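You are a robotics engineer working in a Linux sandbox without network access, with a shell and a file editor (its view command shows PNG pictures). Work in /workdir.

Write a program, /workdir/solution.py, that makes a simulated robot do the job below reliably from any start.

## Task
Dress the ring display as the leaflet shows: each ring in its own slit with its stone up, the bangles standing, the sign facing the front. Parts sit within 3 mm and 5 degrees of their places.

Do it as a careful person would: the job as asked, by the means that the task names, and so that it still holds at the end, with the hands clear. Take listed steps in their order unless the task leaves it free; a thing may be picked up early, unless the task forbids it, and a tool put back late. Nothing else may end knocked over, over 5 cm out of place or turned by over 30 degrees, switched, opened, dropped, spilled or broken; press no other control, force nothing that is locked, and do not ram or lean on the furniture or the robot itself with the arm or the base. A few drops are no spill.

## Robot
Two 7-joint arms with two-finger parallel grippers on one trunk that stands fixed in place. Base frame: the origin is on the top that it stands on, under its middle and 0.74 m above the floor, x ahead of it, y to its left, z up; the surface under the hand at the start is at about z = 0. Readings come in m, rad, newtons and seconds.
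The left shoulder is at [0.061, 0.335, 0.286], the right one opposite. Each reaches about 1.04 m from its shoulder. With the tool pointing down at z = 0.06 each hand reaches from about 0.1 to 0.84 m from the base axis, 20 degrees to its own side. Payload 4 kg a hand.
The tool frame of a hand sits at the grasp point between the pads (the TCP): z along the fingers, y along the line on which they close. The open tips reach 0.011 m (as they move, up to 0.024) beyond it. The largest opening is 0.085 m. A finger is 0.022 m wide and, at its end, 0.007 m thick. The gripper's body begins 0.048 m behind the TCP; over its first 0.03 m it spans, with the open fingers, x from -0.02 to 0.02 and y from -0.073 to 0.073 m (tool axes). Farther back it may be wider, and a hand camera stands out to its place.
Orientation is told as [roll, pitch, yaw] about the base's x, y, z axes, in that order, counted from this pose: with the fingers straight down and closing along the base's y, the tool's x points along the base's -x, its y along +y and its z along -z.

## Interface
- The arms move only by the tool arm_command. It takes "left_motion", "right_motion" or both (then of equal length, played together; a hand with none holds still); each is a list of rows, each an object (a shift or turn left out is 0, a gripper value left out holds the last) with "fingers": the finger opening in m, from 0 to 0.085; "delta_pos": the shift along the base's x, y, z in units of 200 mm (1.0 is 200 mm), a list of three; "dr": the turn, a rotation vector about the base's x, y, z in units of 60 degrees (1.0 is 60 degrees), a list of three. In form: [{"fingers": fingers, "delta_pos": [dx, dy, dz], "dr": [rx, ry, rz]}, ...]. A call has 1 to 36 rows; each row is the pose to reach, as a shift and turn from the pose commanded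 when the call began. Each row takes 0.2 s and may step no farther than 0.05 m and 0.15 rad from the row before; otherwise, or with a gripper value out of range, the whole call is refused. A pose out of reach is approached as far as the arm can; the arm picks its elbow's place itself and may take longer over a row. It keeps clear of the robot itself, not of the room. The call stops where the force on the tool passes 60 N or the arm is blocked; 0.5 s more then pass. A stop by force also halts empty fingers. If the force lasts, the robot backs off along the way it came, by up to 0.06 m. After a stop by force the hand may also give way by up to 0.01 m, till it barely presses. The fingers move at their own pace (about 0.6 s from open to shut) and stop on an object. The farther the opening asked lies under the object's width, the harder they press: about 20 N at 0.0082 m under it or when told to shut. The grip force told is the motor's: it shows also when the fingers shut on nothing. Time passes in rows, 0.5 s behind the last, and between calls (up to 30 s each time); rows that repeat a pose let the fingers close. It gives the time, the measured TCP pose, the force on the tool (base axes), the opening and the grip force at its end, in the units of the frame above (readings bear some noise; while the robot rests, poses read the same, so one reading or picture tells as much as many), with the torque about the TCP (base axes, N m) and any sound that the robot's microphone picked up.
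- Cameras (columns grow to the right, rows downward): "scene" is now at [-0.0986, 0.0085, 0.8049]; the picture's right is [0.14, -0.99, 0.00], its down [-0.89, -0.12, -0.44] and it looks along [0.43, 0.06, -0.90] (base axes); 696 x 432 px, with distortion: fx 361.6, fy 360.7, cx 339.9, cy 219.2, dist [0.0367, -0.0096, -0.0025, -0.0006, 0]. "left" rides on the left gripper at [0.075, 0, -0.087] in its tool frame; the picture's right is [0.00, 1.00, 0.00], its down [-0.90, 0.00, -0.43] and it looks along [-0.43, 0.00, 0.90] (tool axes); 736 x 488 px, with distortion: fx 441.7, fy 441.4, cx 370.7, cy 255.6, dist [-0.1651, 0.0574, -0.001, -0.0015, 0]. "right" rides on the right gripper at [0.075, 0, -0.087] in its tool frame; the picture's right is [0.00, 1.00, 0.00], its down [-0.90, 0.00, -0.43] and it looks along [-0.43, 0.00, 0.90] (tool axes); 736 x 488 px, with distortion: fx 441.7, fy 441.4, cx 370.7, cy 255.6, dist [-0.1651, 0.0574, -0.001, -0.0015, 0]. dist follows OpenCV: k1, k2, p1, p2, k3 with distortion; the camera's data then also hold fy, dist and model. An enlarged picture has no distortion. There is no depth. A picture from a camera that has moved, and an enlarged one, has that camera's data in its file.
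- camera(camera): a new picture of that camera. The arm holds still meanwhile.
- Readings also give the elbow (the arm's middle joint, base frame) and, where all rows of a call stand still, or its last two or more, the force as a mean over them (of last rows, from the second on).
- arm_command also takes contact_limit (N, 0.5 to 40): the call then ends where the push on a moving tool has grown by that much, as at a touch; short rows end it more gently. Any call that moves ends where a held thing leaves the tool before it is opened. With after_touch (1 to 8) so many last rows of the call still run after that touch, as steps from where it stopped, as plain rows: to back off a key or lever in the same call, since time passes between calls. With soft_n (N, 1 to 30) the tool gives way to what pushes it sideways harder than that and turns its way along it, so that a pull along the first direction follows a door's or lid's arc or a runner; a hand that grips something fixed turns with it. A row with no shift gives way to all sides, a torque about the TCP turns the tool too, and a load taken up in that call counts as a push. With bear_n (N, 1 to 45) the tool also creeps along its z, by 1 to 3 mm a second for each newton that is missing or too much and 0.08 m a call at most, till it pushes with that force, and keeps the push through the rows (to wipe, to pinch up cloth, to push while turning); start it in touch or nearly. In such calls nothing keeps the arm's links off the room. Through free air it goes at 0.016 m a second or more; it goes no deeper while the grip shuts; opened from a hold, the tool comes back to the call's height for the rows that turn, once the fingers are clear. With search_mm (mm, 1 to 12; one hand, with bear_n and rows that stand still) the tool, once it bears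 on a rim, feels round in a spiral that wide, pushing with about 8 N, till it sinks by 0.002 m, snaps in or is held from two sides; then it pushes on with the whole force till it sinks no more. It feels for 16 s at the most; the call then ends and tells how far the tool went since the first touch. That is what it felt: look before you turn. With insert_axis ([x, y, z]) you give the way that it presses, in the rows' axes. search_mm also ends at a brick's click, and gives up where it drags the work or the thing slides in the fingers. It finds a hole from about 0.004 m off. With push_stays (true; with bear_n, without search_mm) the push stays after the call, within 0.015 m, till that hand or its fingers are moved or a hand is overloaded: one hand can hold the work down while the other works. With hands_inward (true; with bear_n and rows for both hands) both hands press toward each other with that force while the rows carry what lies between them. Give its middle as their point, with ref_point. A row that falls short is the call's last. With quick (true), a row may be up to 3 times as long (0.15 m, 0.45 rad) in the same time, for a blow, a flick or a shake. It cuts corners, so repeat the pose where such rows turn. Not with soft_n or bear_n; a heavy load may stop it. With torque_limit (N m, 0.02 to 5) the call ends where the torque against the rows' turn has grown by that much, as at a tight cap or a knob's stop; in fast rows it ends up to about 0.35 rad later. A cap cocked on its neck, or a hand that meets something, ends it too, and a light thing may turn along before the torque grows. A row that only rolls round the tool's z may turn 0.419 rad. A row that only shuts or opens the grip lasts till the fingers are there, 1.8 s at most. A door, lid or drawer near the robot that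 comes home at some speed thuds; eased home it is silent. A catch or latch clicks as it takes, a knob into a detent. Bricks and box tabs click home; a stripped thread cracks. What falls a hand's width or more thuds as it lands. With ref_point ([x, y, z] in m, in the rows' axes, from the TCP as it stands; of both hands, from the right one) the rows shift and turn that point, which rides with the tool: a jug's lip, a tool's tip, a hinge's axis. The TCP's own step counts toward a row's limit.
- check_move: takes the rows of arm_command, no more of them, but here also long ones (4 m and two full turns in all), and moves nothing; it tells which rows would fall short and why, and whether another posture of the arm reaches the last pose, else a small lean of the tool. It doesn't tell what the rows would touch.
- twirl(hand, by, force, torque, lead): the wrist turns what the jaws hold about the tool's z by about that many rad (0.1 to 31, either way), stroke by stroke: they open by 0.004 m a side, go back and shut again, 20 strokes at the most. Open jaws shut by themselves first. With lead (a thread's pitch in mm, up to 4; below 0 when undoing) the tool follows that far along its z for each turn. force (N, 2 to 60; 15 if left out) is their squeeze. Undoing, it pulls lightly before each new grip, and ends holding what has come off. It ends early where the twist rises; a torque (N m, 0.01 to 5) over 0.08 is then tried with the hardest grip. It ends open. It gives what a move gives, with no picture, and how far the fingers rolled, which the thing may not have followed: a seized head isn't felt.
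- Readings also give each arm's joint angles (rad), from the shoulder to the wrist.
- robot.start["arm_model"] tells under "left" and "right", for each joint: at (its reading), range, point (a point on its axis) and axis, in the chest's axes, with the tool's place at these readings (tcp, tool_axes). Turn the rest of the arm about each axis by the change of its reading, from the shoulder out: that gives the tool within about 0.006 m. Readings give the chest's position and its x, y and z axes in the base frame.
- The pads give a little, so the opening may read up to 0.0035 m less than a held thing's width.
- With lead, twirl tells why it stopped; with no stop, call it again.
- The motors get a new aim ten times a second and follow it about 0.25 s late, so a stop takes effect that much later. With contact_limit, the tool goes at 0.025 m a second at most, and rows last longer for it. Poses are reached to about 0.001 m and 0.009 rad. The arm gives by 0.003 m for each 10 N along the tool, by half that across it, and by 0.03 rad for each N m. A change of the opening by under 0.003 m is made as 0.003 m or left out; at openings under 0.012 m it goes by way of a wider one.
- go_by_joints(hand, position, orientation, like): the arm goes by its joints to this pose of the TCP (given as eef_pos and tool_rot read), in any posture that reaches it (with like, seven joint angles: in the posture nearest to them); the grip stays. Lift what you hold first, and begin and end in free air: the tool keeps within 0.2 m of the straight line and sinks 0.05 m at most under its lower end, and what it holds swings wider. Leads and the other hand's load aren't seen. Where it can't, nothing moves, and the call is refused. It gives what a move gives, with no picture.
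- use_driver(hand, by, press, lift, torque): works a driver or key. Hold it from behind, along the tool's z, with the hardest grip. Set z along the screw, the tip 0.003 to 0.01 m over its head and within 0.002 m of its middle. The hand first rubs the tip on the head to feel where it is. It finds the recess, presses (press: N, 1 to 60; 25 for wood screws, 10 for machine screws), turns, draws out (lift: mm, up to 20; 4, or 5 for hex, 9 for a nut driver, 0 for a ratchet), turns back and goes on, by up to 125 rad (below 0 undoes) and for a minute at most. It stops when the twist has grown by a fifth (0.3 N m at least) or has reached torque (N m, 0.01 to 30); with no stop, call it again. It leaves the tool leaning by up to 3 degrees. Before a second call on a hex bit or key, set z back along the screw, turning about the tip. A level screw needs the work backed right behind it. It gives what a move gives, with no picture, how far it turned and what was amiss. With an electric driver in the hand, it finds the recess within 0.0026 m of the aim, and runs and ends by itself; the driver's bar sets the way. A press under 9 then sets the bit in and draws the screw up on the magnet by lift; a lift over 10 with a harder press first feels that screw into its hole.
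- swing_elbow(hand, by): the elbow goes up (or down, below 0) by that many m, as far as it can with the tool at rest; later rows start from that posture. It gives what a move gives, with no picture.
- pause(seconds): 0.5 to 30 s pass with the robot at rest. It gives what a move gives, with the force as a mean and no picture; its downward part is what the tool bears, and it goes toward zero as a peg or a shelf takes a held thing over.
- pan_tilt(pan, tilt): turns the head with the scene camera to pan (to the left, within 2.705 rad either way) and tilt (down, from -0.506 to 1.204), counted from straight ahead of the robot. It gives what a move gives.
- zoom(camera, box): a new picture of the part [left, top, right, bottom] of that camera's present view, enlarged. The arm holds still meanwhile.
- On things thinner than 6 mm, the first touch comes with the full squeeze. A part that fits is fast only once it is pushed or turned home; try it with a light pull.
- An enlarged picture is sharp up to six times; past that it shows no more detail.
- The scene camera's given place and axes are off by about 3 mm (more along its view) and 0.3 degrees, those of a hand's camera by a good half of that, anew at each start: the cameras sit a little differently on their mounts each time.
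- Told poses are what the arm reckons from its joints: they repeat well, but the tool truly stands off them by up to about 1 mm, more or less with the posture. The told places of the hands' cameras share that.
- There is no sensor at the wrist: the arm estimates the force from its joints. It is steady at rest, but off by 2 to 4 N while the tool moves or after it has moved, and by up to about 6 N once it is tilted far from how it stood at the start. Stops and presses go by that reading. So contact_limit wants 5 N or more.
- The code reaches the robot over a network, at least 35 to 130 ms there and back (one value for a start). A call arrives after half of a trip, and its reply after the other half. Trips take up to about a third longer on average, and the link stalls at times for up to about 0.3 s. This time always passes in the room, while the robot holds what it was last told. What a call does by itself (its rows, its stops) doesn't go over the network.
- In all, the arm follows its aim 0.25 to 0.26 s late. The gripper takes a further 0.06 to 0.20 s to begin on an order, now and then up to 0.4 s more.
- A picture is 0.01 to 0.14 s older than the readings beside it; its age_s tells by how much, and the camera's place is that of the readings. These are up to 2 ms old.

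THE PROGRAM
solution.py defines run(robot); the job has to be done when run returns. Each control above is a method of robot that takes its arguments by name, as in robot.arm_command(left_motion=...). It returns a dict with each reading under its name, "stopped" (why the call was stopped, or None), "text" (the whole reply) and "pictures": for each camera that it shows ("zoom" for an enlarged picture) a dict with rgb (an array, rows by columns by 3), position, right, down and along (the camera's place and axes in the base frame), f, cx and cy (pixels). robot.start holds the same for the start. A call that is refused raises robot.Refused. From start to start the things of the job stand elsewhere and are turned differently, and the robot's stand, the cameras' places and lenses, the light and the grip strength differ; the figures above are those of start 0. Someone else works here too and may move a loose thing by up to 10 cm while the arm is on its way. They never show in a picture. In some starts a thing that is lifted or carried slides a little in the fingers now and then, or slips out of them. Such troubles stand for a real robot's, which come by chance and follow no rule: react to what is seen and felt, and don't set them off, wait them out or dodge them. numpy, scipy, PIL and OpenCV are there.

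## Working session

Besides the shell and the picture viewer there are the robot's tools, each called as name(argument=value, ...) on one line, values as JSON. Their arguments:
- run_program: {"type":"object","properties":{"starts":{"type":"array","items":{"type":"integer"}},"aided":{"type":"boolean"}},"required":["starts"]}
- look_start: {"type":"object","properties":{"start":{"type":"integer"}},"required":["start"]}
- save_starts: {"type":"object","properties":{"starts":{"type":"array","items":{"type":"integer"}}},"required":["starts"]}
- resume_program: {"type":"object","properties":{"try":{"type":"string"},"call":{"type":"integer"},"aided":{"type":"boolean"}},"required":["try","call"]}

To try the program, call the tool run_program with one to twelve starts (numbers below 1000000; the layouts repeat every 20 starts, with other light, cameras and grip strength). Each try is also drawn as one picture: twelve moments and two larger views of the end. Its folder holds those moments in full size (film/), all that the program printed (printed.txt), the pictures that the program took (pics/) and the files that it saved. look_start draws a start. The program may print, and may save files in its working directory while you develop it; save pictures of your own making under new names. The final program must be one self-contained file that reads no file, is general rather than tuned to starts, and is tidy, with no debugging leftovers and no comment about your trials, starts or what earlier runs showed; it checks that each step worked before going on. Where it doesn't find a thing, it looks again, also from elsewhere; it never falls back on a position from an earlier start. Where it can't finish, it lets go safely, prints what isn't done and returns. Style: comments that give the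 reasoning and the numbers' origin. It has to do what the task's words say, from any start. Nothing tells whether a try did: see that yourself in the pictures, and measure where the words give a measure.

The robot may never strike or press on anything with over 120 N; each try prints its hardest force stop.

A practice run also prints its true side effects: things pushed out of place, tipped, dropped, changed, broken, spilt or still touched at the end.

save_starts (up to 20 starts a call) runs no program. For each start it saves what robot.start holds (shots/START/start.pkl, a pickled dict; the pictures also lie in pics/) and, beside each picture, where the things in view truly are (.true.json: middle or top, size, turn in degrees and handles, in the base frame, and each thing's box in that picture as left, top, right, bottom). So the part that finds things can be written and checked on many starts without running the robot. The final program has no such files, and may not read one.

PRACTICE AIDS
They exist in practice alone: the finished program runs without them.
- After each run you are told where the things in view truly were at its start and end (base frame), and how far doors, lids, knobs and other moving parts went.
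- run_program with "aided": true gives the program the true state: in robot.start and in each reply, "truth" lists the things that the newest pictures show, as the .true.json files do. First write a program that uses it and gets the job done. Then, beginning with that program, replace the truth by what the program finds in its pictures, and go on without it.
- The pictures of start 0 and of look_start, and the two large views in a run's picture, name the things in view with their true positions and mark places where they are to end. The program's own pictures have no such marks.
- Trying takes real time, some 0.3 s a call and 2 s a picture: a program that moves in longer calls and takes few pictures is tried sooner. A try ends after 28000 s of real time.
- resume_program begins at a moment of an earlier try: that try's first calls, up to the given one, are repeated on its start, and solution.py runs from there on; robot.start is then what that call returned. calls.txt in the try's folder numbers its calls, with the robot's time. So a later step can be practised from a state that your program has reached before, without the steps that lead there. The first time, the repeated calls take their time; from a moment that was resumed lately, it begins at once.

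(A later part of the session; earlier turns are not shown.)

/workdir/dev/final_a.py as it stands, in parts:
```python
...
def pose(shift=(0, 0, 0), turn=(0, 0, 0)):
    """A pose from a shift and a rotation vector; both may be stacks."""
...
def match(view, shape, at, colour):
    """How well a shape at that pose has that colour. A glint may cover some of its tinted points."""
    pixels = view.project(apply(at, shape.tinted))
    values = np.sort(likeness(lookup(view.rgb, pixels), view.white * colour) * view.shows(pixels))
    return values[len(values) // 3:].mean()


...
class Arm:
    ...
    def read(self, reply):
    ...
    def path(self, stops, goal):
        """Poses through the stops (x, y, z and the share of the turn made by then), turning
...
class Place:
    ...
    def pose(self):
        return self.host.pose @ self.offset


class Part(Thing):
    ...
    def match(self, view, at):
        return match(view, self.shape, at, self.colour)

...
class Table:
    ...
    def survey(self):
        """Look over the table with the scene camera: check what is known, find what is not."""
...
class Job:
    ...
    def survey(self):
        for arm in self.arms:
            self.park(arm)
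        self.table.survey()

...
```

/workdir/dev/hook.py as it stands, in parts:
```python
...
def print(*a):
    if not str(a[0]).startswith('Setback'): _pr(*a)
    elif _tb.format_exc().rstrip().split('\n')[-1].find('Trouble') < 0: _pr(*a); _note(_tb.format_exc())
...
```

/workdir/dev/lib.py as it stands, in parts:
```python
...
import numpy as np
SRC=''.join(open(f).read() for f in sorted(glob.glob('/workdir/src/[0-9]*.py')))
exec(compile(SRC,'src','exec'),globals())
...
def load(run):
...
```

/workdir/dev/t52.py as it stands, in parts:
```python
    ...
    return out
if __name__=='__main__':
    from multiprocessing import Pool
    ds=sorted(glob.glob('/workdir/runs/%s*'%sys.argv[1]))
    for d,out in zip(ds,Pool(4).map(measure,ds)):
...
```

run_program(starts=[106,107,108,109,110,111,112,113,124,125,134,137], aided=false)

```text
start 106: the program ran to its end; ended at 681 s after 544 calls; force stops 0; side effects: none; picture: runs/034_start106/film.png
truly, at the start (base frame, m): empty ring frame middle [0.23, 0.19, 0.019], turned -90.0 degrees; slotted ring pad middle [0.386, 0.173, 0.018], turned 80.0 degrees; empty ring frame middle [0.435, 0.31, 0.015], turned -97.0 degrees; slotted ring pad middle [0.289, 0.366, 0.015], turned -109.0 degrees; pink cocktail ring middle [0.191, -0.185, 0.029], turned -90.0 degrees; orange cocktail ring middle [0.247, -0.185, 0.029], turned -90.0 degrees; blue cocktail ring middle [0.191, -0.25, 0.029], turned -90.0 degrees; purple cocktail ring middle [0.247, -0.25, 0.029], turned -90.0 degrees; black cocktail ring middle [0.219, -0.185, 0.029], turned -90.0 degrees; slotted bangle block middle [0.315, -0.315, 0.022], turned -69.0 degrees; round gold display bangle middle [0.369, -0.205, 0.045], turned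 -90.0 degrees; round silver display bangle middle [0.331, -0.205, 0.045], turned -90.0 degrees; new season sign middle [0.385, 0.04, 0.047], turned -90.0 degrees; ring display leaflet middle [0.541, -0.094, 0.133], turned -85.0 degrees; cloth basket middle [0.423, -0.5, 0.04], turned -90.0 degrees; pink polishing cloth middle [0.341, -0.484, 0.039], its own corners [[0.388, -0.407, 0.016], [0.348, -0.47, 0.005], [0.377, -0.586, 0.063], [0.296, -0.441, 0.041]], 23% lying open
truly, at the end (base frame, m): empty ring frame middle [0.255, 0.083, 0.03], turned -90.0 degrees; slotted ring pad middle [0.255, 0.016, 0.033], turned 90.0 degrees; empty ring frame middle [0.255, 0.017, 0.03], turned -90.0 degrees; slotted ring pad middle [0.255, 0.083, 0.033], turned -90.0 degrees; red cocktail ring middle [0.244, 0.083, 0.046], turned 90.0 degrees; orange cocktail ring middle [0.223, 0.083, 0.046], turned -91.0 degrees; blue cocktail ring middle [0.287, 0.016, 0.046], turned 90.0 degrees; green cocktail ring middle [0.266, 0.017, 0.046], turned 90.0 degrees; purple cocktail ring middle [0.245, 0.016, 0.046], turned 90.0 degrees; black cocktail ring middle [0.223, 0.016, 0.046], turned -90.0 degrees; slotted bangle block middle [0.254, -0.068, 0.033], turned -90.0 degrees; round gold display bangle middle [0.238, -0.068, 0.064], turned -90.0 degrees; round silver display bangle middle [0.27, -0.068, 0.064], turned -90.0 degrees; new season sign middle [0.32, -0.068, 0.064], turned -90.0 degrees
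Setback: the block slipped out of the fingers.
Setback: the gold bangle slipped out of the fingers.
The display is dressed.

start 107: the program ran to its end; ended at 647 s after 511 calls; force stops 0; side effects: none; picture: runs/034_start107/film.png
truly, at the start (base frame, m): empty ring frame middle [0.23, 0.19, 0.019], turned -90.0 degrees; slotted ring pad middle [0.348, 0.19, 0.018], turned -90.0 degrees; empty ring frame middle [0.309, 0.311, 0.019], turned -167.0 degrees; slotted ring pad middle [0.423, 0.286, 0.016], turned 148.0 degrees; white pearl cocktail ring middle [0.219, -0.25, 0.03], turned -90.0 degrees; pink cocktail ring middle [0.191, -0.185, 0.029], turned -90.0 degrees; red cocktail ring middle [0.275, -0.25, 0.029], turned -90.0 degrees; orange cocktail ring middle [0.247, -0.185, 0.029], turned -90.0 degrees; blue cocktail ring middle [0.191, -0.25, 0.029], turned -90.0 degrees; green cocktail ring middle [0.275, -0.185, 0.029], turned -90.0 degrees; purple cocktail ring middle [0.247, -0.25, 0.029], turned -90.0 degrees; black cocktail ring middle [0.219, -0.185, 0.029], turned -90.0 degrees; slotted bangle block middle [0.319, -0.312, 0.022], turned -96.0 degrees; round gold display bangle middle [0.369, -0.205, 0.045], turned -90.0 degrees; round silver display bangle middle [0.331, -0.205, 0.045], turned -90.0 degrees; new season sign middle [0.385, 0.04, 0.048], turned -90.0 degrees
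truly, at the end (base frame, m): empty ring frame middle [0.255, 0.015, 0.03], turned -90.0 degrees; slotted ring pad middle [0.255, 0.083, 0.033], turned -90.0 degrees; empty ring frame middle [0.255, 0.083, 0.03], turned 90.0 degrees; slotted ring pad middle [0.255, 0.016, 0.033], turned 90.0 degrees; white pearl cocktail ring middle [0.287, 0.082, 0.047], turned 90.0 degrees; pink cocktail ring middle [0.265, 0.083, 0.046], turned 90.0 degrees; red cocktail ring middle [0.244, 0.083, 0.046], turned 91.0 degrees; orange cocktail ring middle [0.223, 0.083, 0.046], turned -90.0 degrees; blue cocktail ring middle [0.287, 0.016, 0.046], turned 90.0 degrees; green cocktail ring middle [0.266, 0.016, 0.046], turned 90.0 degrees; purple cocktail ring middle [0.245, 0.016, 0.046], turned 90.0 degrees; black cocktail ring middle [0.223, 0.016, 0.046], turned -90.0 degrees; slotted bangle block middle [0.254, -0.069, 0.033], turned -90.0 degrees; round gold display bangle middle [0.238, -0.068, 0.064], turned -90.0 degrees; round silver display bangle middle [0.271, -0.068, 0.064], turned -90.0 degrees; new season sign middle [0.321, -0.068, 0.064], turned -90.0 degrees
Setback: the block has slid in the fingers.
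The display is dressed.

start 108: the program ran to its end; ended at 386 s after 391 calls; force stops 0; side effects: none; picture: runs/034_start108/film.png
truly, at the start (base frame, m): empty ring frame middle [0.162, 0.242, 0.018], turned -74.0 degrees; slotted ring pad middle [0.378, 0.229, 0.018], turned 114.0 degrees; empty ring frame middle [0.182, 0.369, 0.019], turned -122.0 degrees; slotted ring pad middle [0.418, 0.324, 0.016], turned -125.0 degrees; white pearl cocktail ring middle [0.219, -0.2, 0.03], turned -90.0 degrees; pink cocktail ring middle [0.191, -0.135, 0.029], turned -90.0 degrees; red cocktail ring middle [0.275, -0.2, 0.029], turned -90.0 degrees; orange cocktail ring middle [0.247, -0.135, 0.029], turned -90.0 degrees; blue cocktail ring middle [0.191, -0.2, 0.029], turned -90.0 degrees; green cocktail ring middle [0.275, -0.135, 0.029], turned -90.0 degrees; purple cocktail ring middle [0.247, -0.2, 0.029], turned -90.0 degrees; black cocktail ring middle [0.219, -0.135, 0.029], turned -90.0 degrees; slotted bangle block middle [0.416, -0.264, 0.021], turned -157.0 degrees; round gold display bangle middle [0.369, -0.155, 0.045], turned -90.0 degrees; round silver display bangle middle [0.331, -0.155, 0.045], turned -90.0 degrees; new season sign middle [0.385, 0.09, 0.047], turned -90.0 degrees
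truly, at the end (base frame, m): empty ring frame middle [0.162, 0.242, 0.018], turned -74.0 degrees; slotted ring pad middle [0.378, 0.229, 0.018], turned 114.0 degrees; empty ring frame middle [0.182, 0.369, 0.019], turned -122.0 degrees; slotted ring pad middle [0.419, 0.324, 0.016], turned -125.0 degrees; white pearl cocktail ring middle [0.219, -0.2, 0.03], turned -90.0 degrees; pink cocktail ring middle [0.191, -0.135, 0.029], turned -90.0 degrees; red cocktail ring middle [0.275, -0.2, 0.029], turned -90.0 degrees; orange cocktail ring middle [0.247, -0.135, 0.029], turned -90.0 degrees; blue cocktail ring middle [0.191, -0.2, 0.029], turned -90.0 degrees; green cocktail ring middle [0.275, -0.135, 0.029], turned -90.0 degrees; purple cocktail ring middle [0.247, -0.2, 0.029], turned -90.0 degrees; black cocktail ring middle [0.219, -0.135, 0.029], turned -90.0 degrees; slotted bangle block middle [0.254, -0.018, 0.033], turned -90.0 degrees; round gold display bangle middle [0.238, -0.018, 0.064], turned -90.0 degrees; round silver display bangle middle [0.271, -0.018, 0.064], turned -90.0 degrees; new season sign middle [0.32, -0.018, 0.064], turned -90.0 degrees
Setback: no room or no reach for the hand at the frame.
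Setback: no room for the fingers at the frame.
Setback: no room for the fingers at the frame.
Setback: no room for the fingers at the frame.
Setback: no room for the fingers at the frame.
Setback: no room for the fingers at the frame.
Setback: no room for the fingers at the frame.
Setback: no room for the fingers at the frame.
Setback: no room for the fingers at the frame.
Setback: no room for the fingers at the frame.
Setback: no room for the fingers at the frame.
Setback: no room for the fingers at the frame.
Setback: no room for the fingers at the frame.
Setback: no room for the fingers at the frame.
Setback: no room for the fingers at the frame.
Setback: no room for the fingers at the frame.
Setback: no room for the fingers at the frame.
Setback: no room for the fingers at the frame.
Setback: no room for the fingers at the frame.
Setback: no room for the fingers at the frame.
Setback: no room for the fingers at the frame.
Setback: no room for the fingers at the frame.
Setback: no room for the fingers at the frame.
Setback: no room for the fingers at the frame.
Not done: frame, frame, pad, pad, orange ring, red ring, pink ring, pearl ring, black ring, purple ring, green ring, blue ring.

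start 109: the program ran to its end; ended at 791 s after 633 calls; force stops 0; side effects: none; picture: runs/034_start109/film.png
truly, at the start (base frame, m): empty ring frame middle [0.241, 0.077, 0.019], turned -98.0 degrees; slotted ring pad middle [0.33, 0.104, 0.018], turned 175.0 degrees; empty ring frame middle [0.136, 0.201, 0.019], turned 89.0 degrees; slotted ring pad middle [0.238, 0.274, 0.015], turned -29.0 degrees; white pearl cocktail ring middle [0.169, -0.35, 0.03], turned -90.0 degrees; pink cocktail ring middle [0.141, -0.285, 0.029], turned -90.0 degrees; red cocktail ring middle [0.225, -0.35, 0.029], turned -90.0 degrees; orange cocktail ring middle [0.197, -0.285, 0.029], turned -90.0 degrees; blue cocktail ring middle [0.141, -0.35, 0.029], turned -90.0 degrees; green cocktail ring middle [0.225, -0.285, 0.029], turned -90.0 degrees; purple cocktail ring middle [0.197, -0.35, 0.029], turned -90.0 degrees; black cocktail ring middle [0.169, -0.285, 0.029], turned -90.0 degrees; slotted bangle block middle [0.345, -0.395, 0.022], turned -7.0 degrees; round gold display bangle middle [0.319, -0.305, 0.045], turned -90.0 degrees; round silver display bangle middle [0.281, -0.305, 0.045], turned -90.0 degrees; new season sign middle [0.335, -0.06, 0.047], turned -90.0 degrees
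truly, at the end (base frame, m): empty ring frame middle [0.203, -0.017, 0.03], turned -90.0 degrees; slotted ring pad middle [0.203, -0.084, 0.033], turned 90.0 degrees; empty ring frame middle [0.203, -0.084, 0.03], turned 90.0 degrees; slotted ring pad middle [0.203, -0.017, 0.033], turned -90.0 degrees; white pearl cocktail ring middle [0.234, -0.017, 0.047], turned 90.0 degrees; pink cocktail ring middle [0.213, -0.017, 0.046], turned -90.0 degrees; red cocktail ring middle [0.192, -0.017, 0.046], turned 90.0 degrees; orange cocktail ring middle [0.171, -0.017, 0.046], turned -90.0 degrees; blue cocktail ring middle [0.234, -0.084, 0.046], turned -90.0 degrees; green cocktail ring middle [0.213, -0.085, 0.046], turned 90.0 degrees; purple cocktail ring middle [0.192, -0.084, 0.046], turned 90.0 degrees; black cocktail ring middle [0.171, -0.084, 0.046], turned -89.0 degrees; slotted bangle block middle [0.205, -0.169, 0.033], turned 90.0 degrees; round gold display bangle middle [0.189, -0.168, 0.064], turned -90.0 degrees; round silver display bangle middle [0.221, -0.168, 0.064], turned -90.0 degrees; new season sign middle [0.271, -0.168, 0.064], turned -90.0 degrees
Setback: the frame did not go in.
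Setback: the frame has slid in the fingers.
Setback: no way for the left arm.
Setback: the sign is not where it was.
The display is dressed.

start 110: the program ran to its end; ended at 690 s after 570 calls; force stops 0; side effects: none; picture: runs/034_start110/film.png
truly, at the start (base frame, m): empty ring frame middle [0.163, 0.175, 0.018], turned -97.0 degrees; slotted ring pad middle [0.396, 0.19, 0.018], turned -14.0 degrees; empty ring frame middle [0.357, 0.369, 0.016], turned 134.0 degrees; slotted ring pad middle [0.235, 0.344, 0.018], turned 164.0 degrees; slotted bangle block middle [0.364, -0.294, 0.022], turned 1.0 degrees; round gold display bangle middle [0.369, -0.205, 0.045], turned -90.0 degrees; round silver display bangle middle [0.331, -0.205, 0.045], turned -90.0 degrees; new season sign middle [0.385, 0.04, 0.047], turned -90.0 degrees; ring display leaflet middle [0.559, -0.037, 0.133], turned -91.0 degrees; display deck middle [0.268, 0.0, 0.023], turned -90.0 degrees; ring display board middle [0.288, 0.0, 0.014], turned -90.0 degrees; cloth basket middle [0.423, -0.5, 0.04], turned -90.0 degrees; pink polishing cloth middle [0.341, -0.484, 0.039], its own corners [[0.388, -0.407, 0.016], [0.348, -0.47, 0.005], [0.377, -0.586, 0.063], [0.296, -0.441, 0.041]], 23% lying open; purple display cloth middle [0.487, -0.548, 0.034], its own corners [[0.516, -0.458, 0.006], [0.477, -0.53, 0.005], [0.522, -0.601, 0.094], [0.504, -0.521, 0.04]], 16% lying open
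truly, at the end (base frame, m): empty ring frame middle [0.253, 0.083, 0.03], turned 90.0 degrees; slotted ring pad middle [0.253, 0.083, 0.033], turned 90.0 degrees; empty ring frame middle [0.253, 0.016, 0.03], turned 90.0 degrees; slotted ring pad middle [0.253, 0.017, 0.033], turned 90.0 degrees; red cocktail ring middle [0.242, 0.083, 0.046], turned 91.0 degrees; blue cocktail ring middle [0.285, 0.017, 0.046], turned 90.0 degrees; green cocktail ring middle [0.264, 0.016, 0.046], turned 90.0 degrees; purple cocktail ring middle [0.243, 0.017, 0.046], turned 90.0 degrees; black cocktail ring middle [0.221, 0.017, 0.046], turned -89.0 degrees; slotted bangle block middle [0.255, -0.068, 0.033], turned 90.0 degrees; round gold display bangle middle [0.239, -0.068, 0.064], turned -90.0 degrees; round silver display bangle middle [0.271, -0.068, 0.064], turned -90.0 degrees; new season sign middle [0.321, -0.068, 0.064], turned -90.0 degrees
Setback: the right arm stopped short: out of reach.
Setback: the right arm stopped short: out of reach.
The display is dressed.

start 111: the program ran to its end; ended at 719 s after 596 calls; force stops 0; side effects: none; picture: runs/034_start111/film.png
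truly, at the start (base frame, m): empty ring frame middle [0.176, 0.242, 0.019], turned 145.0 degrees; slotted ring pad middle [0.414, 0.228, 0.017], turned -24.0 degrees; empty ring frame middle [0.43, 0.369, 0.016], turned 64.0 degrees; slotted ring pad middle [0.27, 0.414, 0.016], turned -21.0 degrees; white pearl cocktail ring middle [0.219, -0.2, 0.03], turned -90.0 degrees; pink cocktail ring middle [0.191, -0.135, 0.029], turned -90.0 degrees; red cocktail ring middle [0.275, -0.2, 0.029], turned -90.0 degrees; orange cocktail ring middle [0.247, -0.135, 0.029], turned -90.0 degrees; blue cocktail ring middle [0.191, -0.2, 0.029], turned -90.0 degrees; green cocktail ring middle [0.275, -0.135, 0.029], turned -90.0 degrees; purple cocktail ring middle [0.247, -0.2, 0.029], turned -90.0 degrees; black cocktail ring middle [0.219, -0.135, 0.029], turned -90.0 degrees; slotted bangle block middle [0.42, -0.237, 0.02], turned 77.0 degrees; round gold display bangle middle [0.369, -0.155, 0.045], turned -90.0 degrees; round silver display bangle middle [0.331, -0.155, 0.045], turned -90.0 degrees; new season sign middle [0.385, 0.09, 0.047], turned -90.0 degrees
truly, at the end (base frame, m): empty ring frame middle [0.254, 0.133, 0.03], turned 90.0 degrees; slotted ring pad middle [0.254, 0.133, 0.033], turned 91.0 degrees; empty ring frame middle [0.255, 0.066, 0.03], turned 90.0 degrees; slotted ring pad middle [0.255, 0.066, 0.033], turned -90.0 degrees; white pearl cocktail ring middle [0.286, 0.133, 0.047], turned 90.0 degrees; pink cocktail ring middle [0.265, 0.132, 0.046], turned 91.0 degrees; red cocktail ring middle [0.244, 0.133, 0.046], turned 90.0 degrees; orange cocktail ring middle [0.222, 0.133, 0.046], turned 91.0 degrees; blue cocktail ring middle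 [0.287, 0.067, 0.046], turned 90.0 degrees; green cocktail ring middle [0.266, 0.067, 0.046], turned 90.0 degrees; purple cocktail ring middle [0.244, 0.066, 0.046], turned 90.0 degrees; black cocktail ring middle [0.223, 0.066, 0.046], turned -89.0 degrees; slotted bangle block middle [0.255, -0.019, 0.033], turned 90.0 degrees; round gold display bangle middle [0.239, -0.018, 0.064], turned -90.0 degrees; round silver display bangle middle [0.271, -0.018, 0.064], turned -90.0 degrees; new season sign middle [0.32, -0.018, 0.064], turned -90.0 degrees
The display is dressed.

start 112: the program ran to its end; ended at 660 s after 543 calls; force stops 0; side effects: none; picture: runs/034_start112/film.png
truly, at the start (base frame, m): empty ring frame middle [0.23, 0.14, 0.019], turned -90.0 degrees; slotted ring pad middle [0.425, 0.125, 0.014], turned -8.0 degrees; empty ring frame middle [0.22, 0.289, 0.019], turned 137.0 degrees; slotted ring pad middle [0.402, 0.244, 0.018], turned 99.0 degrees; pink cocktail ring middle [0.191, -0.235, 0.029], turned -90.0 degrees; orange cocktail ring middle [0.247, -0.235, 0.029], turned -90.0 degrees; blue cocktail ring middle [0.191, -0.3, 0.029], turned -90.0 degrees; black cocktail ring middle [0.219, -0.235, 0.029], turned -90.0 degrees; slotted bangle block middle [0.412, -0.386, 0.021], turned 94.0 degrees; round gold display bangle middle [0.369, -0.255, 0.045], turned -90.0 degrees; round silver display bangle middle [0.331, -0.255, 0.045], turned -90.0 degrees; new season sign middle [0.385, -0.01, 0.047], turned -90.0 degrees; ring display leaflet middle [0.573, -0.043, 0.133], turned -87.0 degrees; cloth basket middle [0.423, -0.55, 0.04], turned -90.0 degrees; pink polishing cloth middle [0.341, -0.534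, 0.039], its own corners [[0.388, -0.457, 0.016], [0.348, -0.52, 0.005], [0.377, -0.636, 0.063], [0.296, -0.491, 0.041]], 23% lying open; purple display cloth middle [0.487, -0.598, 0.034], its own corners [[0.516, -0.508, 0.006], [0.477, -0.58, 0.005], [0.522, -0.651, 0.094], [0.504, -0.571, 0.04]], 16% lying open
truly, at the end (base frame, m): empty ring frame middle [0.254, 0.034, 0.03], turned -90.0 degrees; slotted ring pad middle [0.253, 0.033, 0.033], turned -90.0 degrees; empty ring frame middle [0.254, -0.034, 0.03], turned 90.0 degrees; slotted ring pad middle [0.254, -0.034, 0.033], turned 90.0 degrees; white pearl cocktail ring middle [0.285, 0.034, 0.047], turned 90.0 degrees; pink cocktail ring middle [0.264, 0.033, 0.046], turned 91.0 degrees; red cocktail ring middle [0.243, 0.033, 0.046], turned -89.0 degrees; orange cocktail ring middle [0.221, 0.034, 0.046], turned -90.0 degrees; blue cocktail ring middle [0.286, -0.034, 0.046], turned 90.0 degrees; green cocktail ring middle [0.264, -0.035, 0.046], turned 90.0 degrees; purple cocktail ring middle [0.243, -0.035, 0.046], turned 90.0 degrees; black cocktail ring middle [0.222, -0.034, 0.046], turned -90.0 degrees; slotted bangle block middle [0.254, -0.119, 0.033], turned 90.0 degrees; round gold display bangle middle [0.238, -0.118, 0.064], turned -90.0 degrees; round silver display bangle middle [0.27, -0.118, 0.064], turned -89.0 degrees; new season sign middle [0.319, -0.118, 0.064], turned -90.0 degrees
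Setback: the red ring has slid in the fingers.
The display is dressed.

start 113: the program ran to its end; ended at 643 s after 533 calls; force stops 0; side effects: none; picture: runs/034_start113/film.png
truly, at the start (base frame, m): empty ring frame middle [0.178, 0.174, 0.019], turned -94.0 degrees; slotted ring pad middle [0.411, 0.153, 0.018], turned -145.0 degrees; empty ring frame middle [0.294, 0.235, 0.019], turned 174.0 degrees; slotted ring pad middle [0.257, 0.348, 0.018], turned -113.0 degrees; white pearl cocktail ring middle [0.219, -0.25, 0.03], turned -90.0 degrees; pink cocktail ring middle [0.191, -0.185, 0.029], turned -90.0 degrees; red cocktail ring middle [0.275, -0.25, 0.029], turned -90.0 degrees; orange cocktail ring middle [0.247, -0.185, 0.029], turned -90.0 degrees; blue cocktail ring middle [0.191, -0.25, 0.029], turned -90.0 degrees; green cocktail ring middle [0.275, -0.185, 0.029], turned -90.0 degrees; purple cocktail ring middle [0.247, -0.25, 0.029], turned -90.0 degrees; black cocktail ring middle [0.219, -0.185, 0.029], turned -90.0 degrees; slotted bangle block middle [0.391, -0.319, 0.022], turned -85.0 degrees; round gold display bangle middle [0.369, -0.205, 0.045], turned -90.0 degrees; round silver display bangle middle [0.331, -0.205, 0.045], turned -90.0 degrees; new season sign middle [0.385, 0.04, 0.047], turned -90.0 degrees
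truly, at the end (base frame, m): empty ring frame middle [0.254, 0.016, 0.03], turned -90.0 degrees; slotted ring pad middle [0.254, 0.084, 0.033], turned 90.0 degrees; empty ring frame middle [0.254, 0.084, 0.03], turned 90.0 degrees; slotted ring pad middle [0.255, 0.016, 0.033], turned 89.0 degrees; white pearl cocktail ring middle [0.286, 0.084, 0.047], turned 90.0 degrees; pink cocktail ring middle [0.265, 0.084, 0.046], turned 90.0 degrees; red cocktail ring middle [0.244, 0.084, 0.046], turned 90.0 degrees; orange cocktail ring middle [0.222, 0.084, 0.046], turned -90.0 degrees; blue cocktail ring middle [0.286, 0.015, 0.046], turned 90.0 degrees; green cocktail ring middle [0.265, 0.015, 0.046], turned 89.0 degrees; purple cocktail ring middle [0.244, 0.016, 0.046], turned 89.0 degrees; black cocktail ring middle [0.223, 0.016, 0.046], turned -90.0 degrees; slotted bangle block middle [0.255, -0.068, 0.033], turned -90.0 degrees; round gold display bangle middle [0.239, -0.068, 0.064], turned -90.0 degrees; round silver display bangle middle [0.271, -0.068, 0.064], turned -91.0 degrees; new season sign middle [0.319, -0.069, 0.064], turned -90.0 degrees
The display is dressed.

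start 124: the program ran to its end; ended at 778 s after 587 calls; force stops 0; side effects: none; picture: runs/034_start124/film.png
truly, at the start (base frame, m): empty ring frame middle [0.23, 0.09, 0.019], turned -90.0 degrees; slotted ring pad middle [0.382, 0.096, 0.018], turned -15.0 degrees; empty ring frame middle [0.182, 0.211, 0.019], turned 42.0 degrees; slotted ring pad middle [0.339, 0.245, 0.018], turned 30.0 degrees; white pearl cocktail ring middle [0.219, -0.35, 0.03], turned -90.0 degrees; pink cocktail ring middle [0.154, -0.301, 0.004], turned 165.0 degrees; red cocktail ring middle [0.275, -0.35, 0.029], turned -90.0 degrees; orange cocktail ring middle [0.247, -0.285, 0.029], turned -90.0 degrees; blue cocktail ring middle [0.191, -0.35, 0.029], turned -90.0 degrees; green cocktail ring middle [0.275, -0.285, 0.029], turned -90.0 degrees; purple cocktail ring middle [0.247, -0.35, 0.029], turned -90.0 degrees; black cocktail ring middle [0.219, -0.285, 0.029], turned -90.0 degrees; slotted bangle block middle [0.35, -0.41, 0.022], turned -90.0 degrees; round gold display bangle middle [0.369, -0.305, 0.045], turned -90.0 degrees; round silver display bangle middle [0.331, -0.305, 0.045], turned -90.0 degrees; new season sign middle [0.385, -0.06, 0.047], turned -90.0 degrees
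truly, at the end (base frame, m): empty ring frame middle [0.255, -0.017, 0.03], turned -90.0 degrees; slotted ring pad middle [0.254, -0.084, 0.033], turned -90.0 degrees; empty ring frame middle [0.254, -0.084, 0.03], turned -90.0 degrees; slotted ring pad middle [0.255, -0.016, 0.033], turned -90.0 degrees; white pearl cocktail ring middle [0.287, -0.016, 0.047], turned 90.0 degrees; pink cocktail ring middle [0.266, -0.017, 0.046], turned 90.0 degrees; red cocktail ring middle [0.245, -0.016, 0.046], turned 90.0 degrees; orange cocktail ring middle [0.223, -0.016, 0.046], turned -90.0 degrees; blue cocktail ring middle [0.286, -0.084, 0.046], turned 89.0 degrees; green cocktail ring middle [0.265, -0.084, 0.046], turned 91.0 degrees; purple cocktail ring middle [0.244, -0.084, 0.046], turned 90.0 degrees; black cocktail ring middle [0.222, -0.084, 0.046], turned -91.0 degrees; slotted bangle block middle [0.255, -0.168, 0.033], turned -90.0 degrees; round gold display bangle middle [0.238, -0.168, 0.064], turned -90.0 degrees; round silver display bangle middle [0.27, -0.168, 0.064], turned -90.0 degrees; new season sign middle [0.321, -0.168, 0.064], turned -90.0 degrees
The display is dressed.

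start 125: the program ran to its end; ended at 849 s after 672 calls; force stops 0; side effects: none; picture: runs/034_start125/film.png
truly, at the start (base frame, m): empty ring frame middle [0.23, 0.19, 0.019], turned -90.0 degrees; slotted ring pad middle [0.348, 0.19, 0.018], turned -90.0 degrees; empty ring frame middle [0.416, 0.345, 0.017], turned 79.0 degrees; slotted ring pad middle [0.263, 0.27, 0.018], turned -127.0 degrees; pink cocktail ring middle [0.191, -0.185, 0.029], turned -90.0 degrees; red cocktail ring middle [0.275, -0.25, 0.029], turned -90.0 degrees; orange cocktail ring middle [0.247, -0.185, 0.029], turned -90.0 degrees; blue cocktail ring middle [0.19, -0.319, 0.013], turned -131.0 degrees; black cocktail ring middle [0.219, -0.185, 0.029], turned -90.0 degrees; slotted bangle block middle [0.369, -0.324, 0.022], turned 159.0 degrees; round gold display bangle middle [0.369, -0.205, 0.045], turned -90.0 degrees; round silver display bangle middle [0.331, -0.205, 0.045], turned -90.0 degrees; new season sign middle [0.385, 0.04, 0.047], turned -90.0 degrees; ring display leaflet middle [0.565, -0.03, 0.133], turned -94.0 degrees; cloth basket middle [0.423, -0.5, 0.04], turned -90.0 degrees; pink polishing cloth middle [0.341, -0.484, 0.039], its own corners [[0.388, -0.407, 0.016], [0.348, -0.47, 0.005], [0.377, -0.586, 0.063], [0.296, -0.441, 0.041]], 23% lying open
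truly, at the end (base frame, m): empty ring frame middle [0.253, 0.082, 0.03], turned -90.0 degrees; slotted ring pad middle [0.255, 0.015, 0.033], turned -90.0 degrees; empty ring frame middle [0.255, 0.015, 0.03], turned 90.0 degrees; slotted ring pad middle [0.253, 0.082, 0.033], turned 90.0 degrees; pink cocktail ring middle [0.264, 0.083, 0.046], turned 90.0 degrees; red cocktail ring middle [0.242, 0.082, 0.046], turned 91.0 degrees; orange cocktail ring middle [0.221, 0.082, 0.046], turned -90.0 degrees; blue cocktail ring middle [0.287, 0.015, 0.046], turned 89.0 degrees; green cocktail ring middle [0.266, 0.015, 0.046], turned 90.0 degrees; purple cocktail ring middle [0.245, 0.015, 0.046], turned 90.0 degrees; black cocktail ring middle [0.223, 0.015, 0.046], turned -90.0 degrees; slotted bangle block middle [0.255, -0.068, 0.033], turned 90.0 degrees; round gold display bangle middle [0.239, -0.068, 0.064], turned -90.0 degrees; round silver display bangle middle [0.271, -0.068, 0.064], turned -90.0 degrees; new season sign middle [0.318, -0.069, 0.064], turned -90.0 degrees
Setback: the blue ring has slid in the fingers.
Setback: the sign slipped out of the fingers.
The display is dressed.

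start 134: the program ran to its end; ended at 865 s after 688 calls; force stops 0; side effects: none; picture: runs/034_start134/film.png
truly, at the start (base frame, m): empty ring frame middle [0.16, 0.179, 0.017], turned 91.0 degrees; slotted ring pad middle [0.359, 0.219, 0.018], turned -68.0 degrees; empty ring frame middle [0.241, 0.263, 0.019], turned -67.0 degrees; slotted ring pad middle [0.422, 0.327, 0.016], turned -80.0 degrees; pink cocktail ring middle [0.191, -0.185, 0.029], turned -90.0 degrees; red cocktail ring middle [0.275, -0.25, 0.029], turned -90.0 degrees; orange cocktail ring middle [0.247, -0.185, 0.029], turned -90.0 degrees; blue cocktail ring middle [0.191, -0.25, 0.029], turned -90.0 degrees; green cocktail ring middle [0.301, -0.2, 0.021], turned -76.0 degrees; purple cocktail ring middle [0.247, -0.25, 0.029], turned -90.0 degrees; black cocktail ring middle [0.219, -0.185, 0.029], turned -90.0 degrees; slotted bangle block middle [0.393, -0.338, 0.022], turned -91.0 degrees; round gold display bangle middle [0.369, -0.205, 0.045], turned -90.0 degrees; round silver display bangle middle [0.331, -0.205, 0.045], turned -90.0 degrees; new season sign middle [0.385, 0.04, 0.047], turned -90.0 degrees; ring display leaflet middle [0.555, -0.033, 0.133], turned -91.0 degrees
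truly, at the end (base frame, m): empty ring frame middle [0.255, 0.016, 0.03], turned -90.0 degrees; slotted ring pad middle [0.255, 0.083, 0.033], turned -90.0 degrees; empty ring frame middle [0.255, 0.083, 0.03], turned -90.0 degrees; slotted ring pad middle [0.255, 0.016, 0.033], turned -90.0 degrees; white pearl cocktail ring middle [0.287, 0.084, 0.047], turned 90.0 degrees; pink cocktail ring middle [0.266, 0.084, 0.046], turned 91.0 degrees; red cocktail ring middle [0.245, 0.083, 0.046], turned 91.0 degrees; orange cocktail ring middle [0.223, 0.083, 0.046], turned -89.0 degrees; blue cocktail ring middle [0.287, 0.016, 0.046], turned 90.0 degrees; green cocktail ring middle [0.266, 0.016, 0.046], turned 91.0 degrees; purple cocktail ring middle [0.245, 0.016, 0.046], turned 90.0 degrees; black cocktail ring middle [0.223, 0.016, 0.046], turned -90.0 degrees; slotted bangle block middle [0.255, -0.068, 0.033], turned 90.0 degrees; round gold display bangle middle [0.239, -0.067, 0.064], turned -90.0 degrees; round silver display bangle middle [0.271, -0.067, 0.064], turned -90.0 degrees; new season sign middle [0.32, -0.067, 0.064], turned -91.0 degrees
Setback: the frame is not where it was.
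Setback: no room or no reach for the hand at the green ring.
Setback: no room or no reach for the hand at the green ring.
Setback: the green ring has slid in the fingers.
The display is dressed.

start 137: the program ran to its end; ended at 739 s after 567 calls; force stops 0; side effects: none; picture: runs/034_start137/film.png
truly, at the start (base frame, m): empty ring frame middle [0.181, 0.19, 0.019], turned 179.0 degrees; slotted ring pad middle [0.39, 0.197, 0.018], turned 64.0 degrees; empty ring frame middle [0.277, 0.372, 0.016], turned -177.0 degrees; slotted ring pad middle [0.402, 0.315, 0.018], turned -179.0 degrees; white pearl cocktail ring middle [0.219, -0.25, 0.03], turned -90.0 degrees; pink cocktail ring middle [0.191, -0.185, 0.029], turned -90.0 degrees; red cocktail ring middle [0.275, -0.25, 0.029], turned -90.0 degrees; orange cocktail ring middle [0.247, -0.185, 0.029], turned -90.0 degrees; blue cocktail ring middle [0.191, -0.25, 0.029], turned -90.0 degrees; green cocktail ring middle [0.275, -0.185, 0.029], turned -90.0 degrees; purple cocktail ring middle [0.247, -0.25, 0.029], turned -90.0 degrees; black cocktail ring middle [0.219, -0.185, 0.029], turned -90.0 degrees; slotted bangle block middle [0.371, -0.329, 0.022], turned -8.0 degrees; round gold display bangle middle [0.369, -0.205, 0.045], turned -90.0 degrees; round silver display bangle middle [0.331, -0.205, 0.045], turned -90.0 degrees; new season sign middle [0.385, 0.04, 0.047], turned -90.0 degrees
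truly, at the end (base frame, m): empty ring frame middle [0.255, 0.016, 0.03], turned 90.0 degrees; slotted ring pad middle [0.255, 0.082, 0.033], turned 90.0 degrees; empty ring frame middle [0.255, 0.083, 0.03], turned 90.0 degrees; slotted ring pad middle [0.255, 0.017, 0.033], turned 90.0 degrees; white pearl cocktail ring middle [0.287, 0.082, 0.047], turned 90.0 degrees; pink cocktail ring middle [0.266, 0.082, 0.046], turned 90.0 degrees; red cocktail ring middle [0.245, 0.083, 0.046], turned 90.0 degrees; orange cocktail ring middle [0.223, 0.083, 0.046], turned -90.0 degrees; blue cocktail ring middle [0.287, 0.017, 0.046], turned 89.0 degrees; green cocktail ring middle [0.266, 0.017, 0.046], turned 90.0 degrees; purple cocktail ring middle [0.245, 0.017, 0.046], turned 90.0 degrees; black cocktail ring middle [0.224, 0.017, 0.046], turned -90.0 degrees; slotted bangle block middle [0.254, -0.067, 0.033], turned -90.0 degrees; round gold display bangle middle [0.238, -0.068, 0.064], turned -90.0 degrees; round silver display bangle middle [0.27, -0.067, 0.064], turned -90.0 degrees; new season sign middle [0.321, -0.067, 0.064], turned -90.0 degrees
Setback: the pad did not go in.
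Setback: the pad did not go in.
Setback: the pad did not go in.
Setback: the pad did not go in.
The display is dressed.
```

```bash
cd /workdir; head -75 runs/034_start108/calls.txt | awk '{printf "%s:%s:%s ", $1,$2,$4}'; echo; ls runs/034_start108/pics/*.png | sort -V | head -32 | xargs -n1 basename | tr '\n' ' '; python - <<'E'
import glob,os
from PIL import Image
fs=sorted(glob.glob('/workdir/runs/034_start108/pics/*.png'),key=lambda f:int(os.path.basename(f).split('_')[0]))
fs=[f for f in fs if ('left' in f or 'right' in f) and not os.path.basename(f).startswith('000')][:9]
print(fs)
M=Image.new('RGB',(490*3,325*3))
for i,f in enumerate(fs): M.paste(Image.open(f).resize((490,325)),(i%3*490,i//3*325))
M.save('/workdir/v/a.png')
E
```

```text
1:0.1:check_move 2:3.5:arm_command 3:6.8:arm_command 4:10.1:go_by_joints 5:10.3:check_move 6:13.2:arm_command 7:15.8:arm_command 8:18.4:arm_command 9:21.7:go_by_joints 10:23.0:pan_tilt 11:23.1:camera 12:23.3:zoom 13:23.4:zoom 14:23.6:zoom 15:23.7:zoom 16:23.9:zoom 17:24.0:zoom 18:24.1:zoom 19:24.3:zoom 20:26.2:zoom 21:39.4:arm_command 22:42.6:go_by_joints 23:42.7:check_move 24:44.8:arm_command 25:45.6:arm_command 26:46.7:pause 27:46.9:camera 28:49.0:check_move 29:51.0:arm_command 30:54.2:go_by_joints 31:55.1:arm_command 32:58.3:go_by_joints 33:58.5:check_move 34:61.0:arm_command 35:62.0:arm_command 36:63.1:pause 37:63.2:camera 38:65.3:check_move 39:66.5:arm_command 40:67.7:arm_command 41:68.8:pause 42:69.0:camera 43:70.7:arm_command 44:70.9:check_move 45:74.3:arm_command 46:75.4:pause 47:75.6:camera 48:76.0:check_move 49:77.6:swing_elbow 50:78.4:arm_command 51:79.6:pause 52:79.7:camera 53:81.2:arm_command 54:81.4:check_move 55:82.3:arm_command 56:83.5:pause 57:83.6:camera 58:84.0:check_move 59:84.9:arm_command 60:86.0:pause 61:86.2:camera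 62:87.7:arm_command 63:88.0:check_move 64:88.8:arm_command 65:89.9:pause 66:90.1:camera 67:90.5:check_move 68:91.3:arm_command 69:92.5:pause 70:92.6:camera 71:94.3:arm_command 72:94.4:check_move 73:95.2:arm_command 74:96.4:pause 75:96.5:camera 
000_left.png 000_right.png 000_scene.png 014_scene.png 015_zoom.png 016_zoom.png 017_zoom.png 018_zoom.png 019_zoom.png 020_zoom.png 021_zoom.png 022_zoom.png 023_zoom.png 032_left.png 044_right.png 050_right.png 056_right.png 062_right.png 068_right.png 072_right.png 078_right.png 082_right.png 088_right.png 092_right.png 098_right.png 102_right.png 108_right.png 112_right.png 118_right.png 122_right.png 128_right.png 132_right.png ['/workdir/runs/034_start108/pics/032_left.png', '/workdir/runs/034_start108/pics/044_right.png', '/workdir/runs/034_start108/pics/050_right.png', '/workdir/runs/034_start108/pics/056_right.png', '/workdir/runs/034_start108/pics/062_right.png', '/workdir/runs/034_start108/pics/068_right.png', '/workdir/runs/034_start108/pics/072_right.png', '/workdir/runs/034_start108/pics/078_right.png', '/workdir/runs/034_start108/pics/082_right.png']
```

View /workdir/v/a.png

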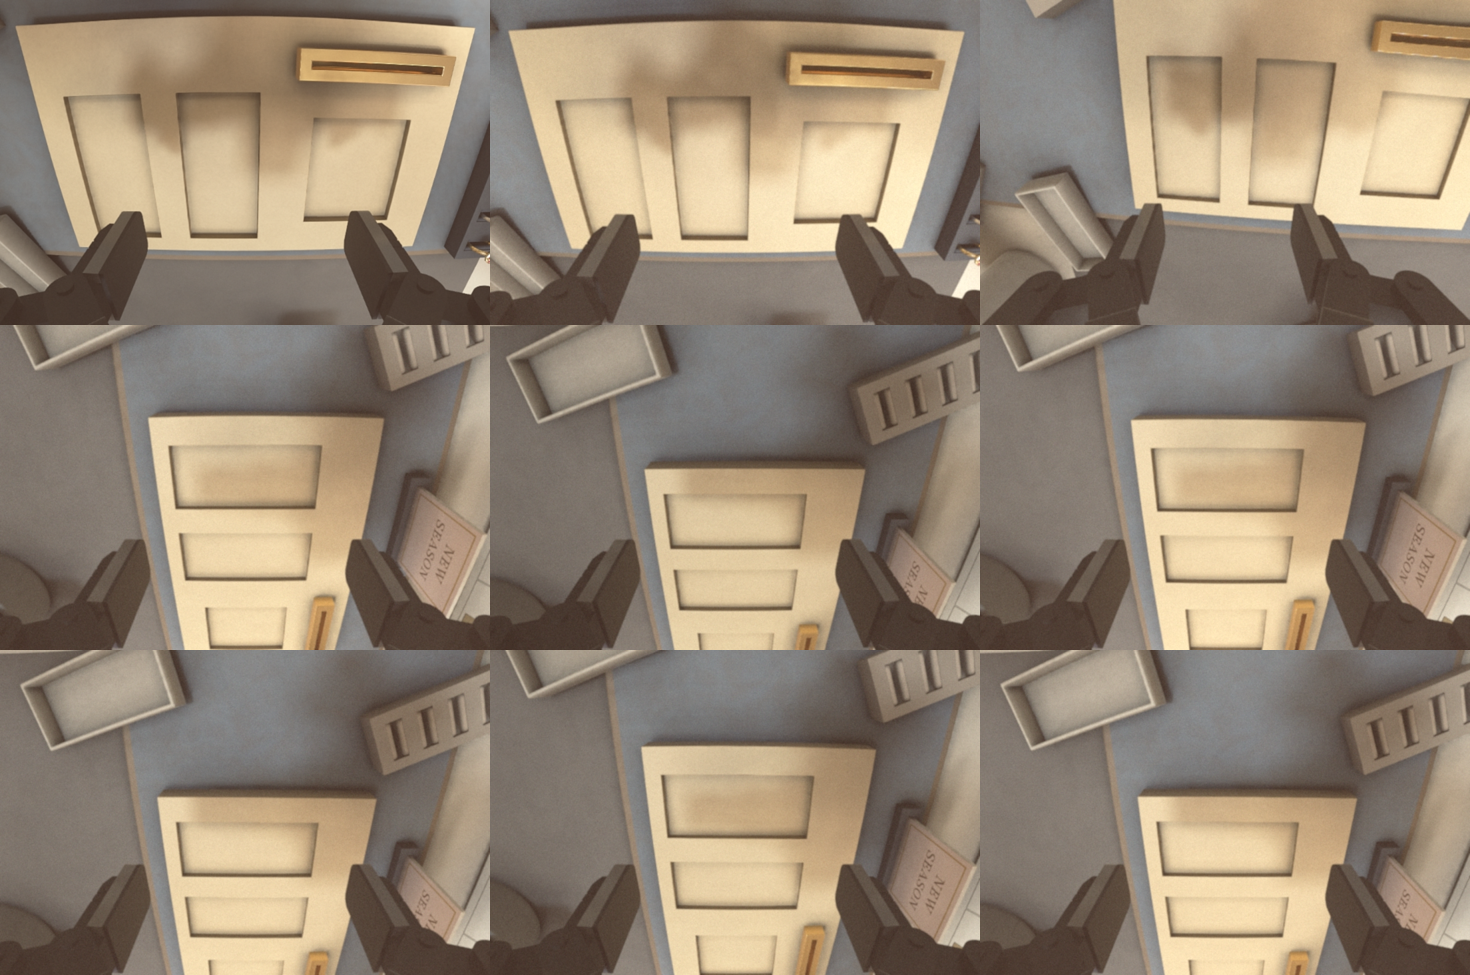

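```bash
cd /workdir/dev; cat > t53.py <<'E'
# replay the first survey from a try's saved pictures; list the tries for the frames
import sys,glob,json,os,numpy as np,importlib.util
from PIL import Image
def module():
    src=''.join(open(f).read() for f in sorted(glob.glob('/workdir/src/[0-9]*.py')))
    import types; S=types.ModuleType('S'); sys.modules['S']=S; exec(compile(src,'S','exec'),S.__dict__); return S
S=module()
def pic(f):
    j=json.load(open(f[:-4]+'.json')); j['rgb']=np.array(Image.open(f).convert('RGB')); return j
def files(d): return sorted(glob.glob(d+'/pics/*.png'),key=lambda f:int(os.path.basename(f).split('_')[0]))
class Fake:
    def __init__(s,d): s.fs=[f for f in files(d) if ('scene' in f or 'zoom' in f) and not os.path.basename(f).startswith('000')]
    def pan_tilt(s,**k): pass
    def camera(s,**k): return {'pictures':{'scene':pic(s.fs.pop(0))}}
    def zoom(s,**k): return {'pictures':{'zoom':pic(s.fs.pop(0))}}
def one(d):
    T=S.Table(Fake(d)); log=[]
    w=T.weigh
    def weigh(part,view,guess,*a,**k):
        e,f=w(part,view,guess,*a,**k)
        if part.sort in('frame',) and k.get('strict',True): log.append((T.parts.index(part),e,f,part.match(view,f.pose),'seat' if 'turn' in k else 'free'))
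        return e,f
    T.weigh=weigh; T.survey()
    out=os.path.basename(d)
    for i in (0,1):
        p=T.parts[i]
        out+='\n   %d -> %s |'%(i,None if p.pose is None else p.pose[:3,3].round())
        for j,e,f,m,how in log:
            if j==i and e>-9: out+=' %s(%d,%d,%d) e%.2f q%.2f m%.2f'%(how,*f.pose[:3,3],e,f.quality,m)
    ph=[i for i in (0,1) if T.parts[i].pose is not None and S.norm((S.inv(T.stand.pose)@T.parts[i].pose)[1,3])<125 and abs((S.inv(T.stand.pose)@T.parts[i].pose)[0,3])<75]
    return ph,out,[p.name for p in T.parts if p.pose is None]
if __name__=='__main__':
    from multiprocessing import Pool
    ds=sorted(sum([glob.glob('/workdir/runs/%s*'%a) for a in sys.argv[1:]],[]))
    for ph,out,miss in Pool(4).map(one,ds):
        print(out if ph or len(ds)<4 else out.split('\n')[0],'PHANTOM'*bool(ph),miss or '')
E
nproc; time python t53.py 029 034
```

```text
2
029_start100  
029_start101  
029_start102  
029_start103  
029_start104  
029_start105  
029_start114  
029_start115  
029_start116  
029_start117  
029_start118  
029_start119  
034_start106  
034_start107  
034_start108
   0 -> [163. 241.  17.] | free(163,241,16) e0.60 q0.74 m1.00 free(161,239,23) e0.57 q0.73 m1.00 seat(254,131,28) e0.26 q0.53 m0.61 seat(254,65,28) e0.22 q0.46 m0.60
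   1 -> [254. 132.  28.] | seat(254,131,28) e0.26 q0.53 m0.61 seat(254,65,28) e0.22 q0.46 m0.60 PHANTOM 
034_start109  
034_start110  
034_start111  
034_start112  
034_start113  
034_start124  
034_start125  
034_start134  
034_start137  
real	3m5.424s
user	5m43.750s
sys	0m1.833s
```

```bash
cd /workdir/dev; cat > t54.py <<'E'
from t53 import *
d='/workdir/runs/034_start108'
T=S.Table(Fake(d)); keep=[]
s=T.search
T.search=lambda v,b=None:(keep.append(v),s(v,b))
w=T.weigh
def weigh(part,view,guess,*a,**k):
    e,f=w(part,view,guess,*a,**k)
    if part is T.parts[1]: print(k.get('strict',True),f.pose[:3,3].round(),'e%.2f q%.2f c%.2f ev%.2f m%.2f'%(e,f.quality,f.coverage,f.evenness,part.match(view,f.pose)))
    return e,f
T.weigh=weigh
T.survey()
Image.fromarray(keep[0].rgb[:, :1100]).save('/workdir/v/a.png')
print([(p.name,None if p.pose is None else p.pose[:3,3].round()) for p in T.parts[:4]])
E
python t54.py
```

```text
False [371. 225.  21.] e0.27 q0.36 c0.72 ev1.00 m0.96
False [115. 518.  14.] e0.24 q0.32 c0.66 ev0.23 m0.97
False [183. 367.  21.] e0.21 q0.40 c0.75 ev0.57 m0.73
False [ 106. -513.   14.] e0.26 q0.36 c0.73 ev0.70 m0.91
False [ 140. -543.   15.] e0.19 q0.33 c0.66 ev0.10 m0.75
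False [407. 241.  21.] e0.20 q0.23 c0.73 ev0.72 m0.97
False [422. 327.  16.] e0.21 q0.30 c0.78 ev1.00 m0.94
False [182. 512.  13.] e0.21 q0.25 c0.66 ev0.96 m0.99
False [422. 326.  16.] e0.21 q0.29 c0.78 ev1.00 m0.93
False [126. 468.  13.] e0.21 q0.22 c0.66 ev0.63 m0.99
False [150. 491.  13.] e0.25 q0.23 c0.73 ev0.02 m0.99
False [217. 429.  17.] e0.21 q0.24 c0.71 ev0.74 m0.96
True [368. 223.  25.] e-inf q0.38 c0.72 ev1.00 m0.97
True [ 106. -510.   19.] e-inf q0.36 c0.73 ev0.72 m0.89
True [150. 490.  14.] e-inf q0.26 c0.73 ev0.00 m0.99
True [254. 132.  28.] e0.26 q0.53 c0.63 ev1.00 m0.61
True [254.  65.  28.] e0.22 q0.46 c0.63 ev1.00 m0.60
[('frame', array([163., 241.,  17.])), ('frame', array([254., 132.,  28.])), ('pad', array([380., 228.,  17.])), ('pad', array([420., 323.,  15.]))]
```

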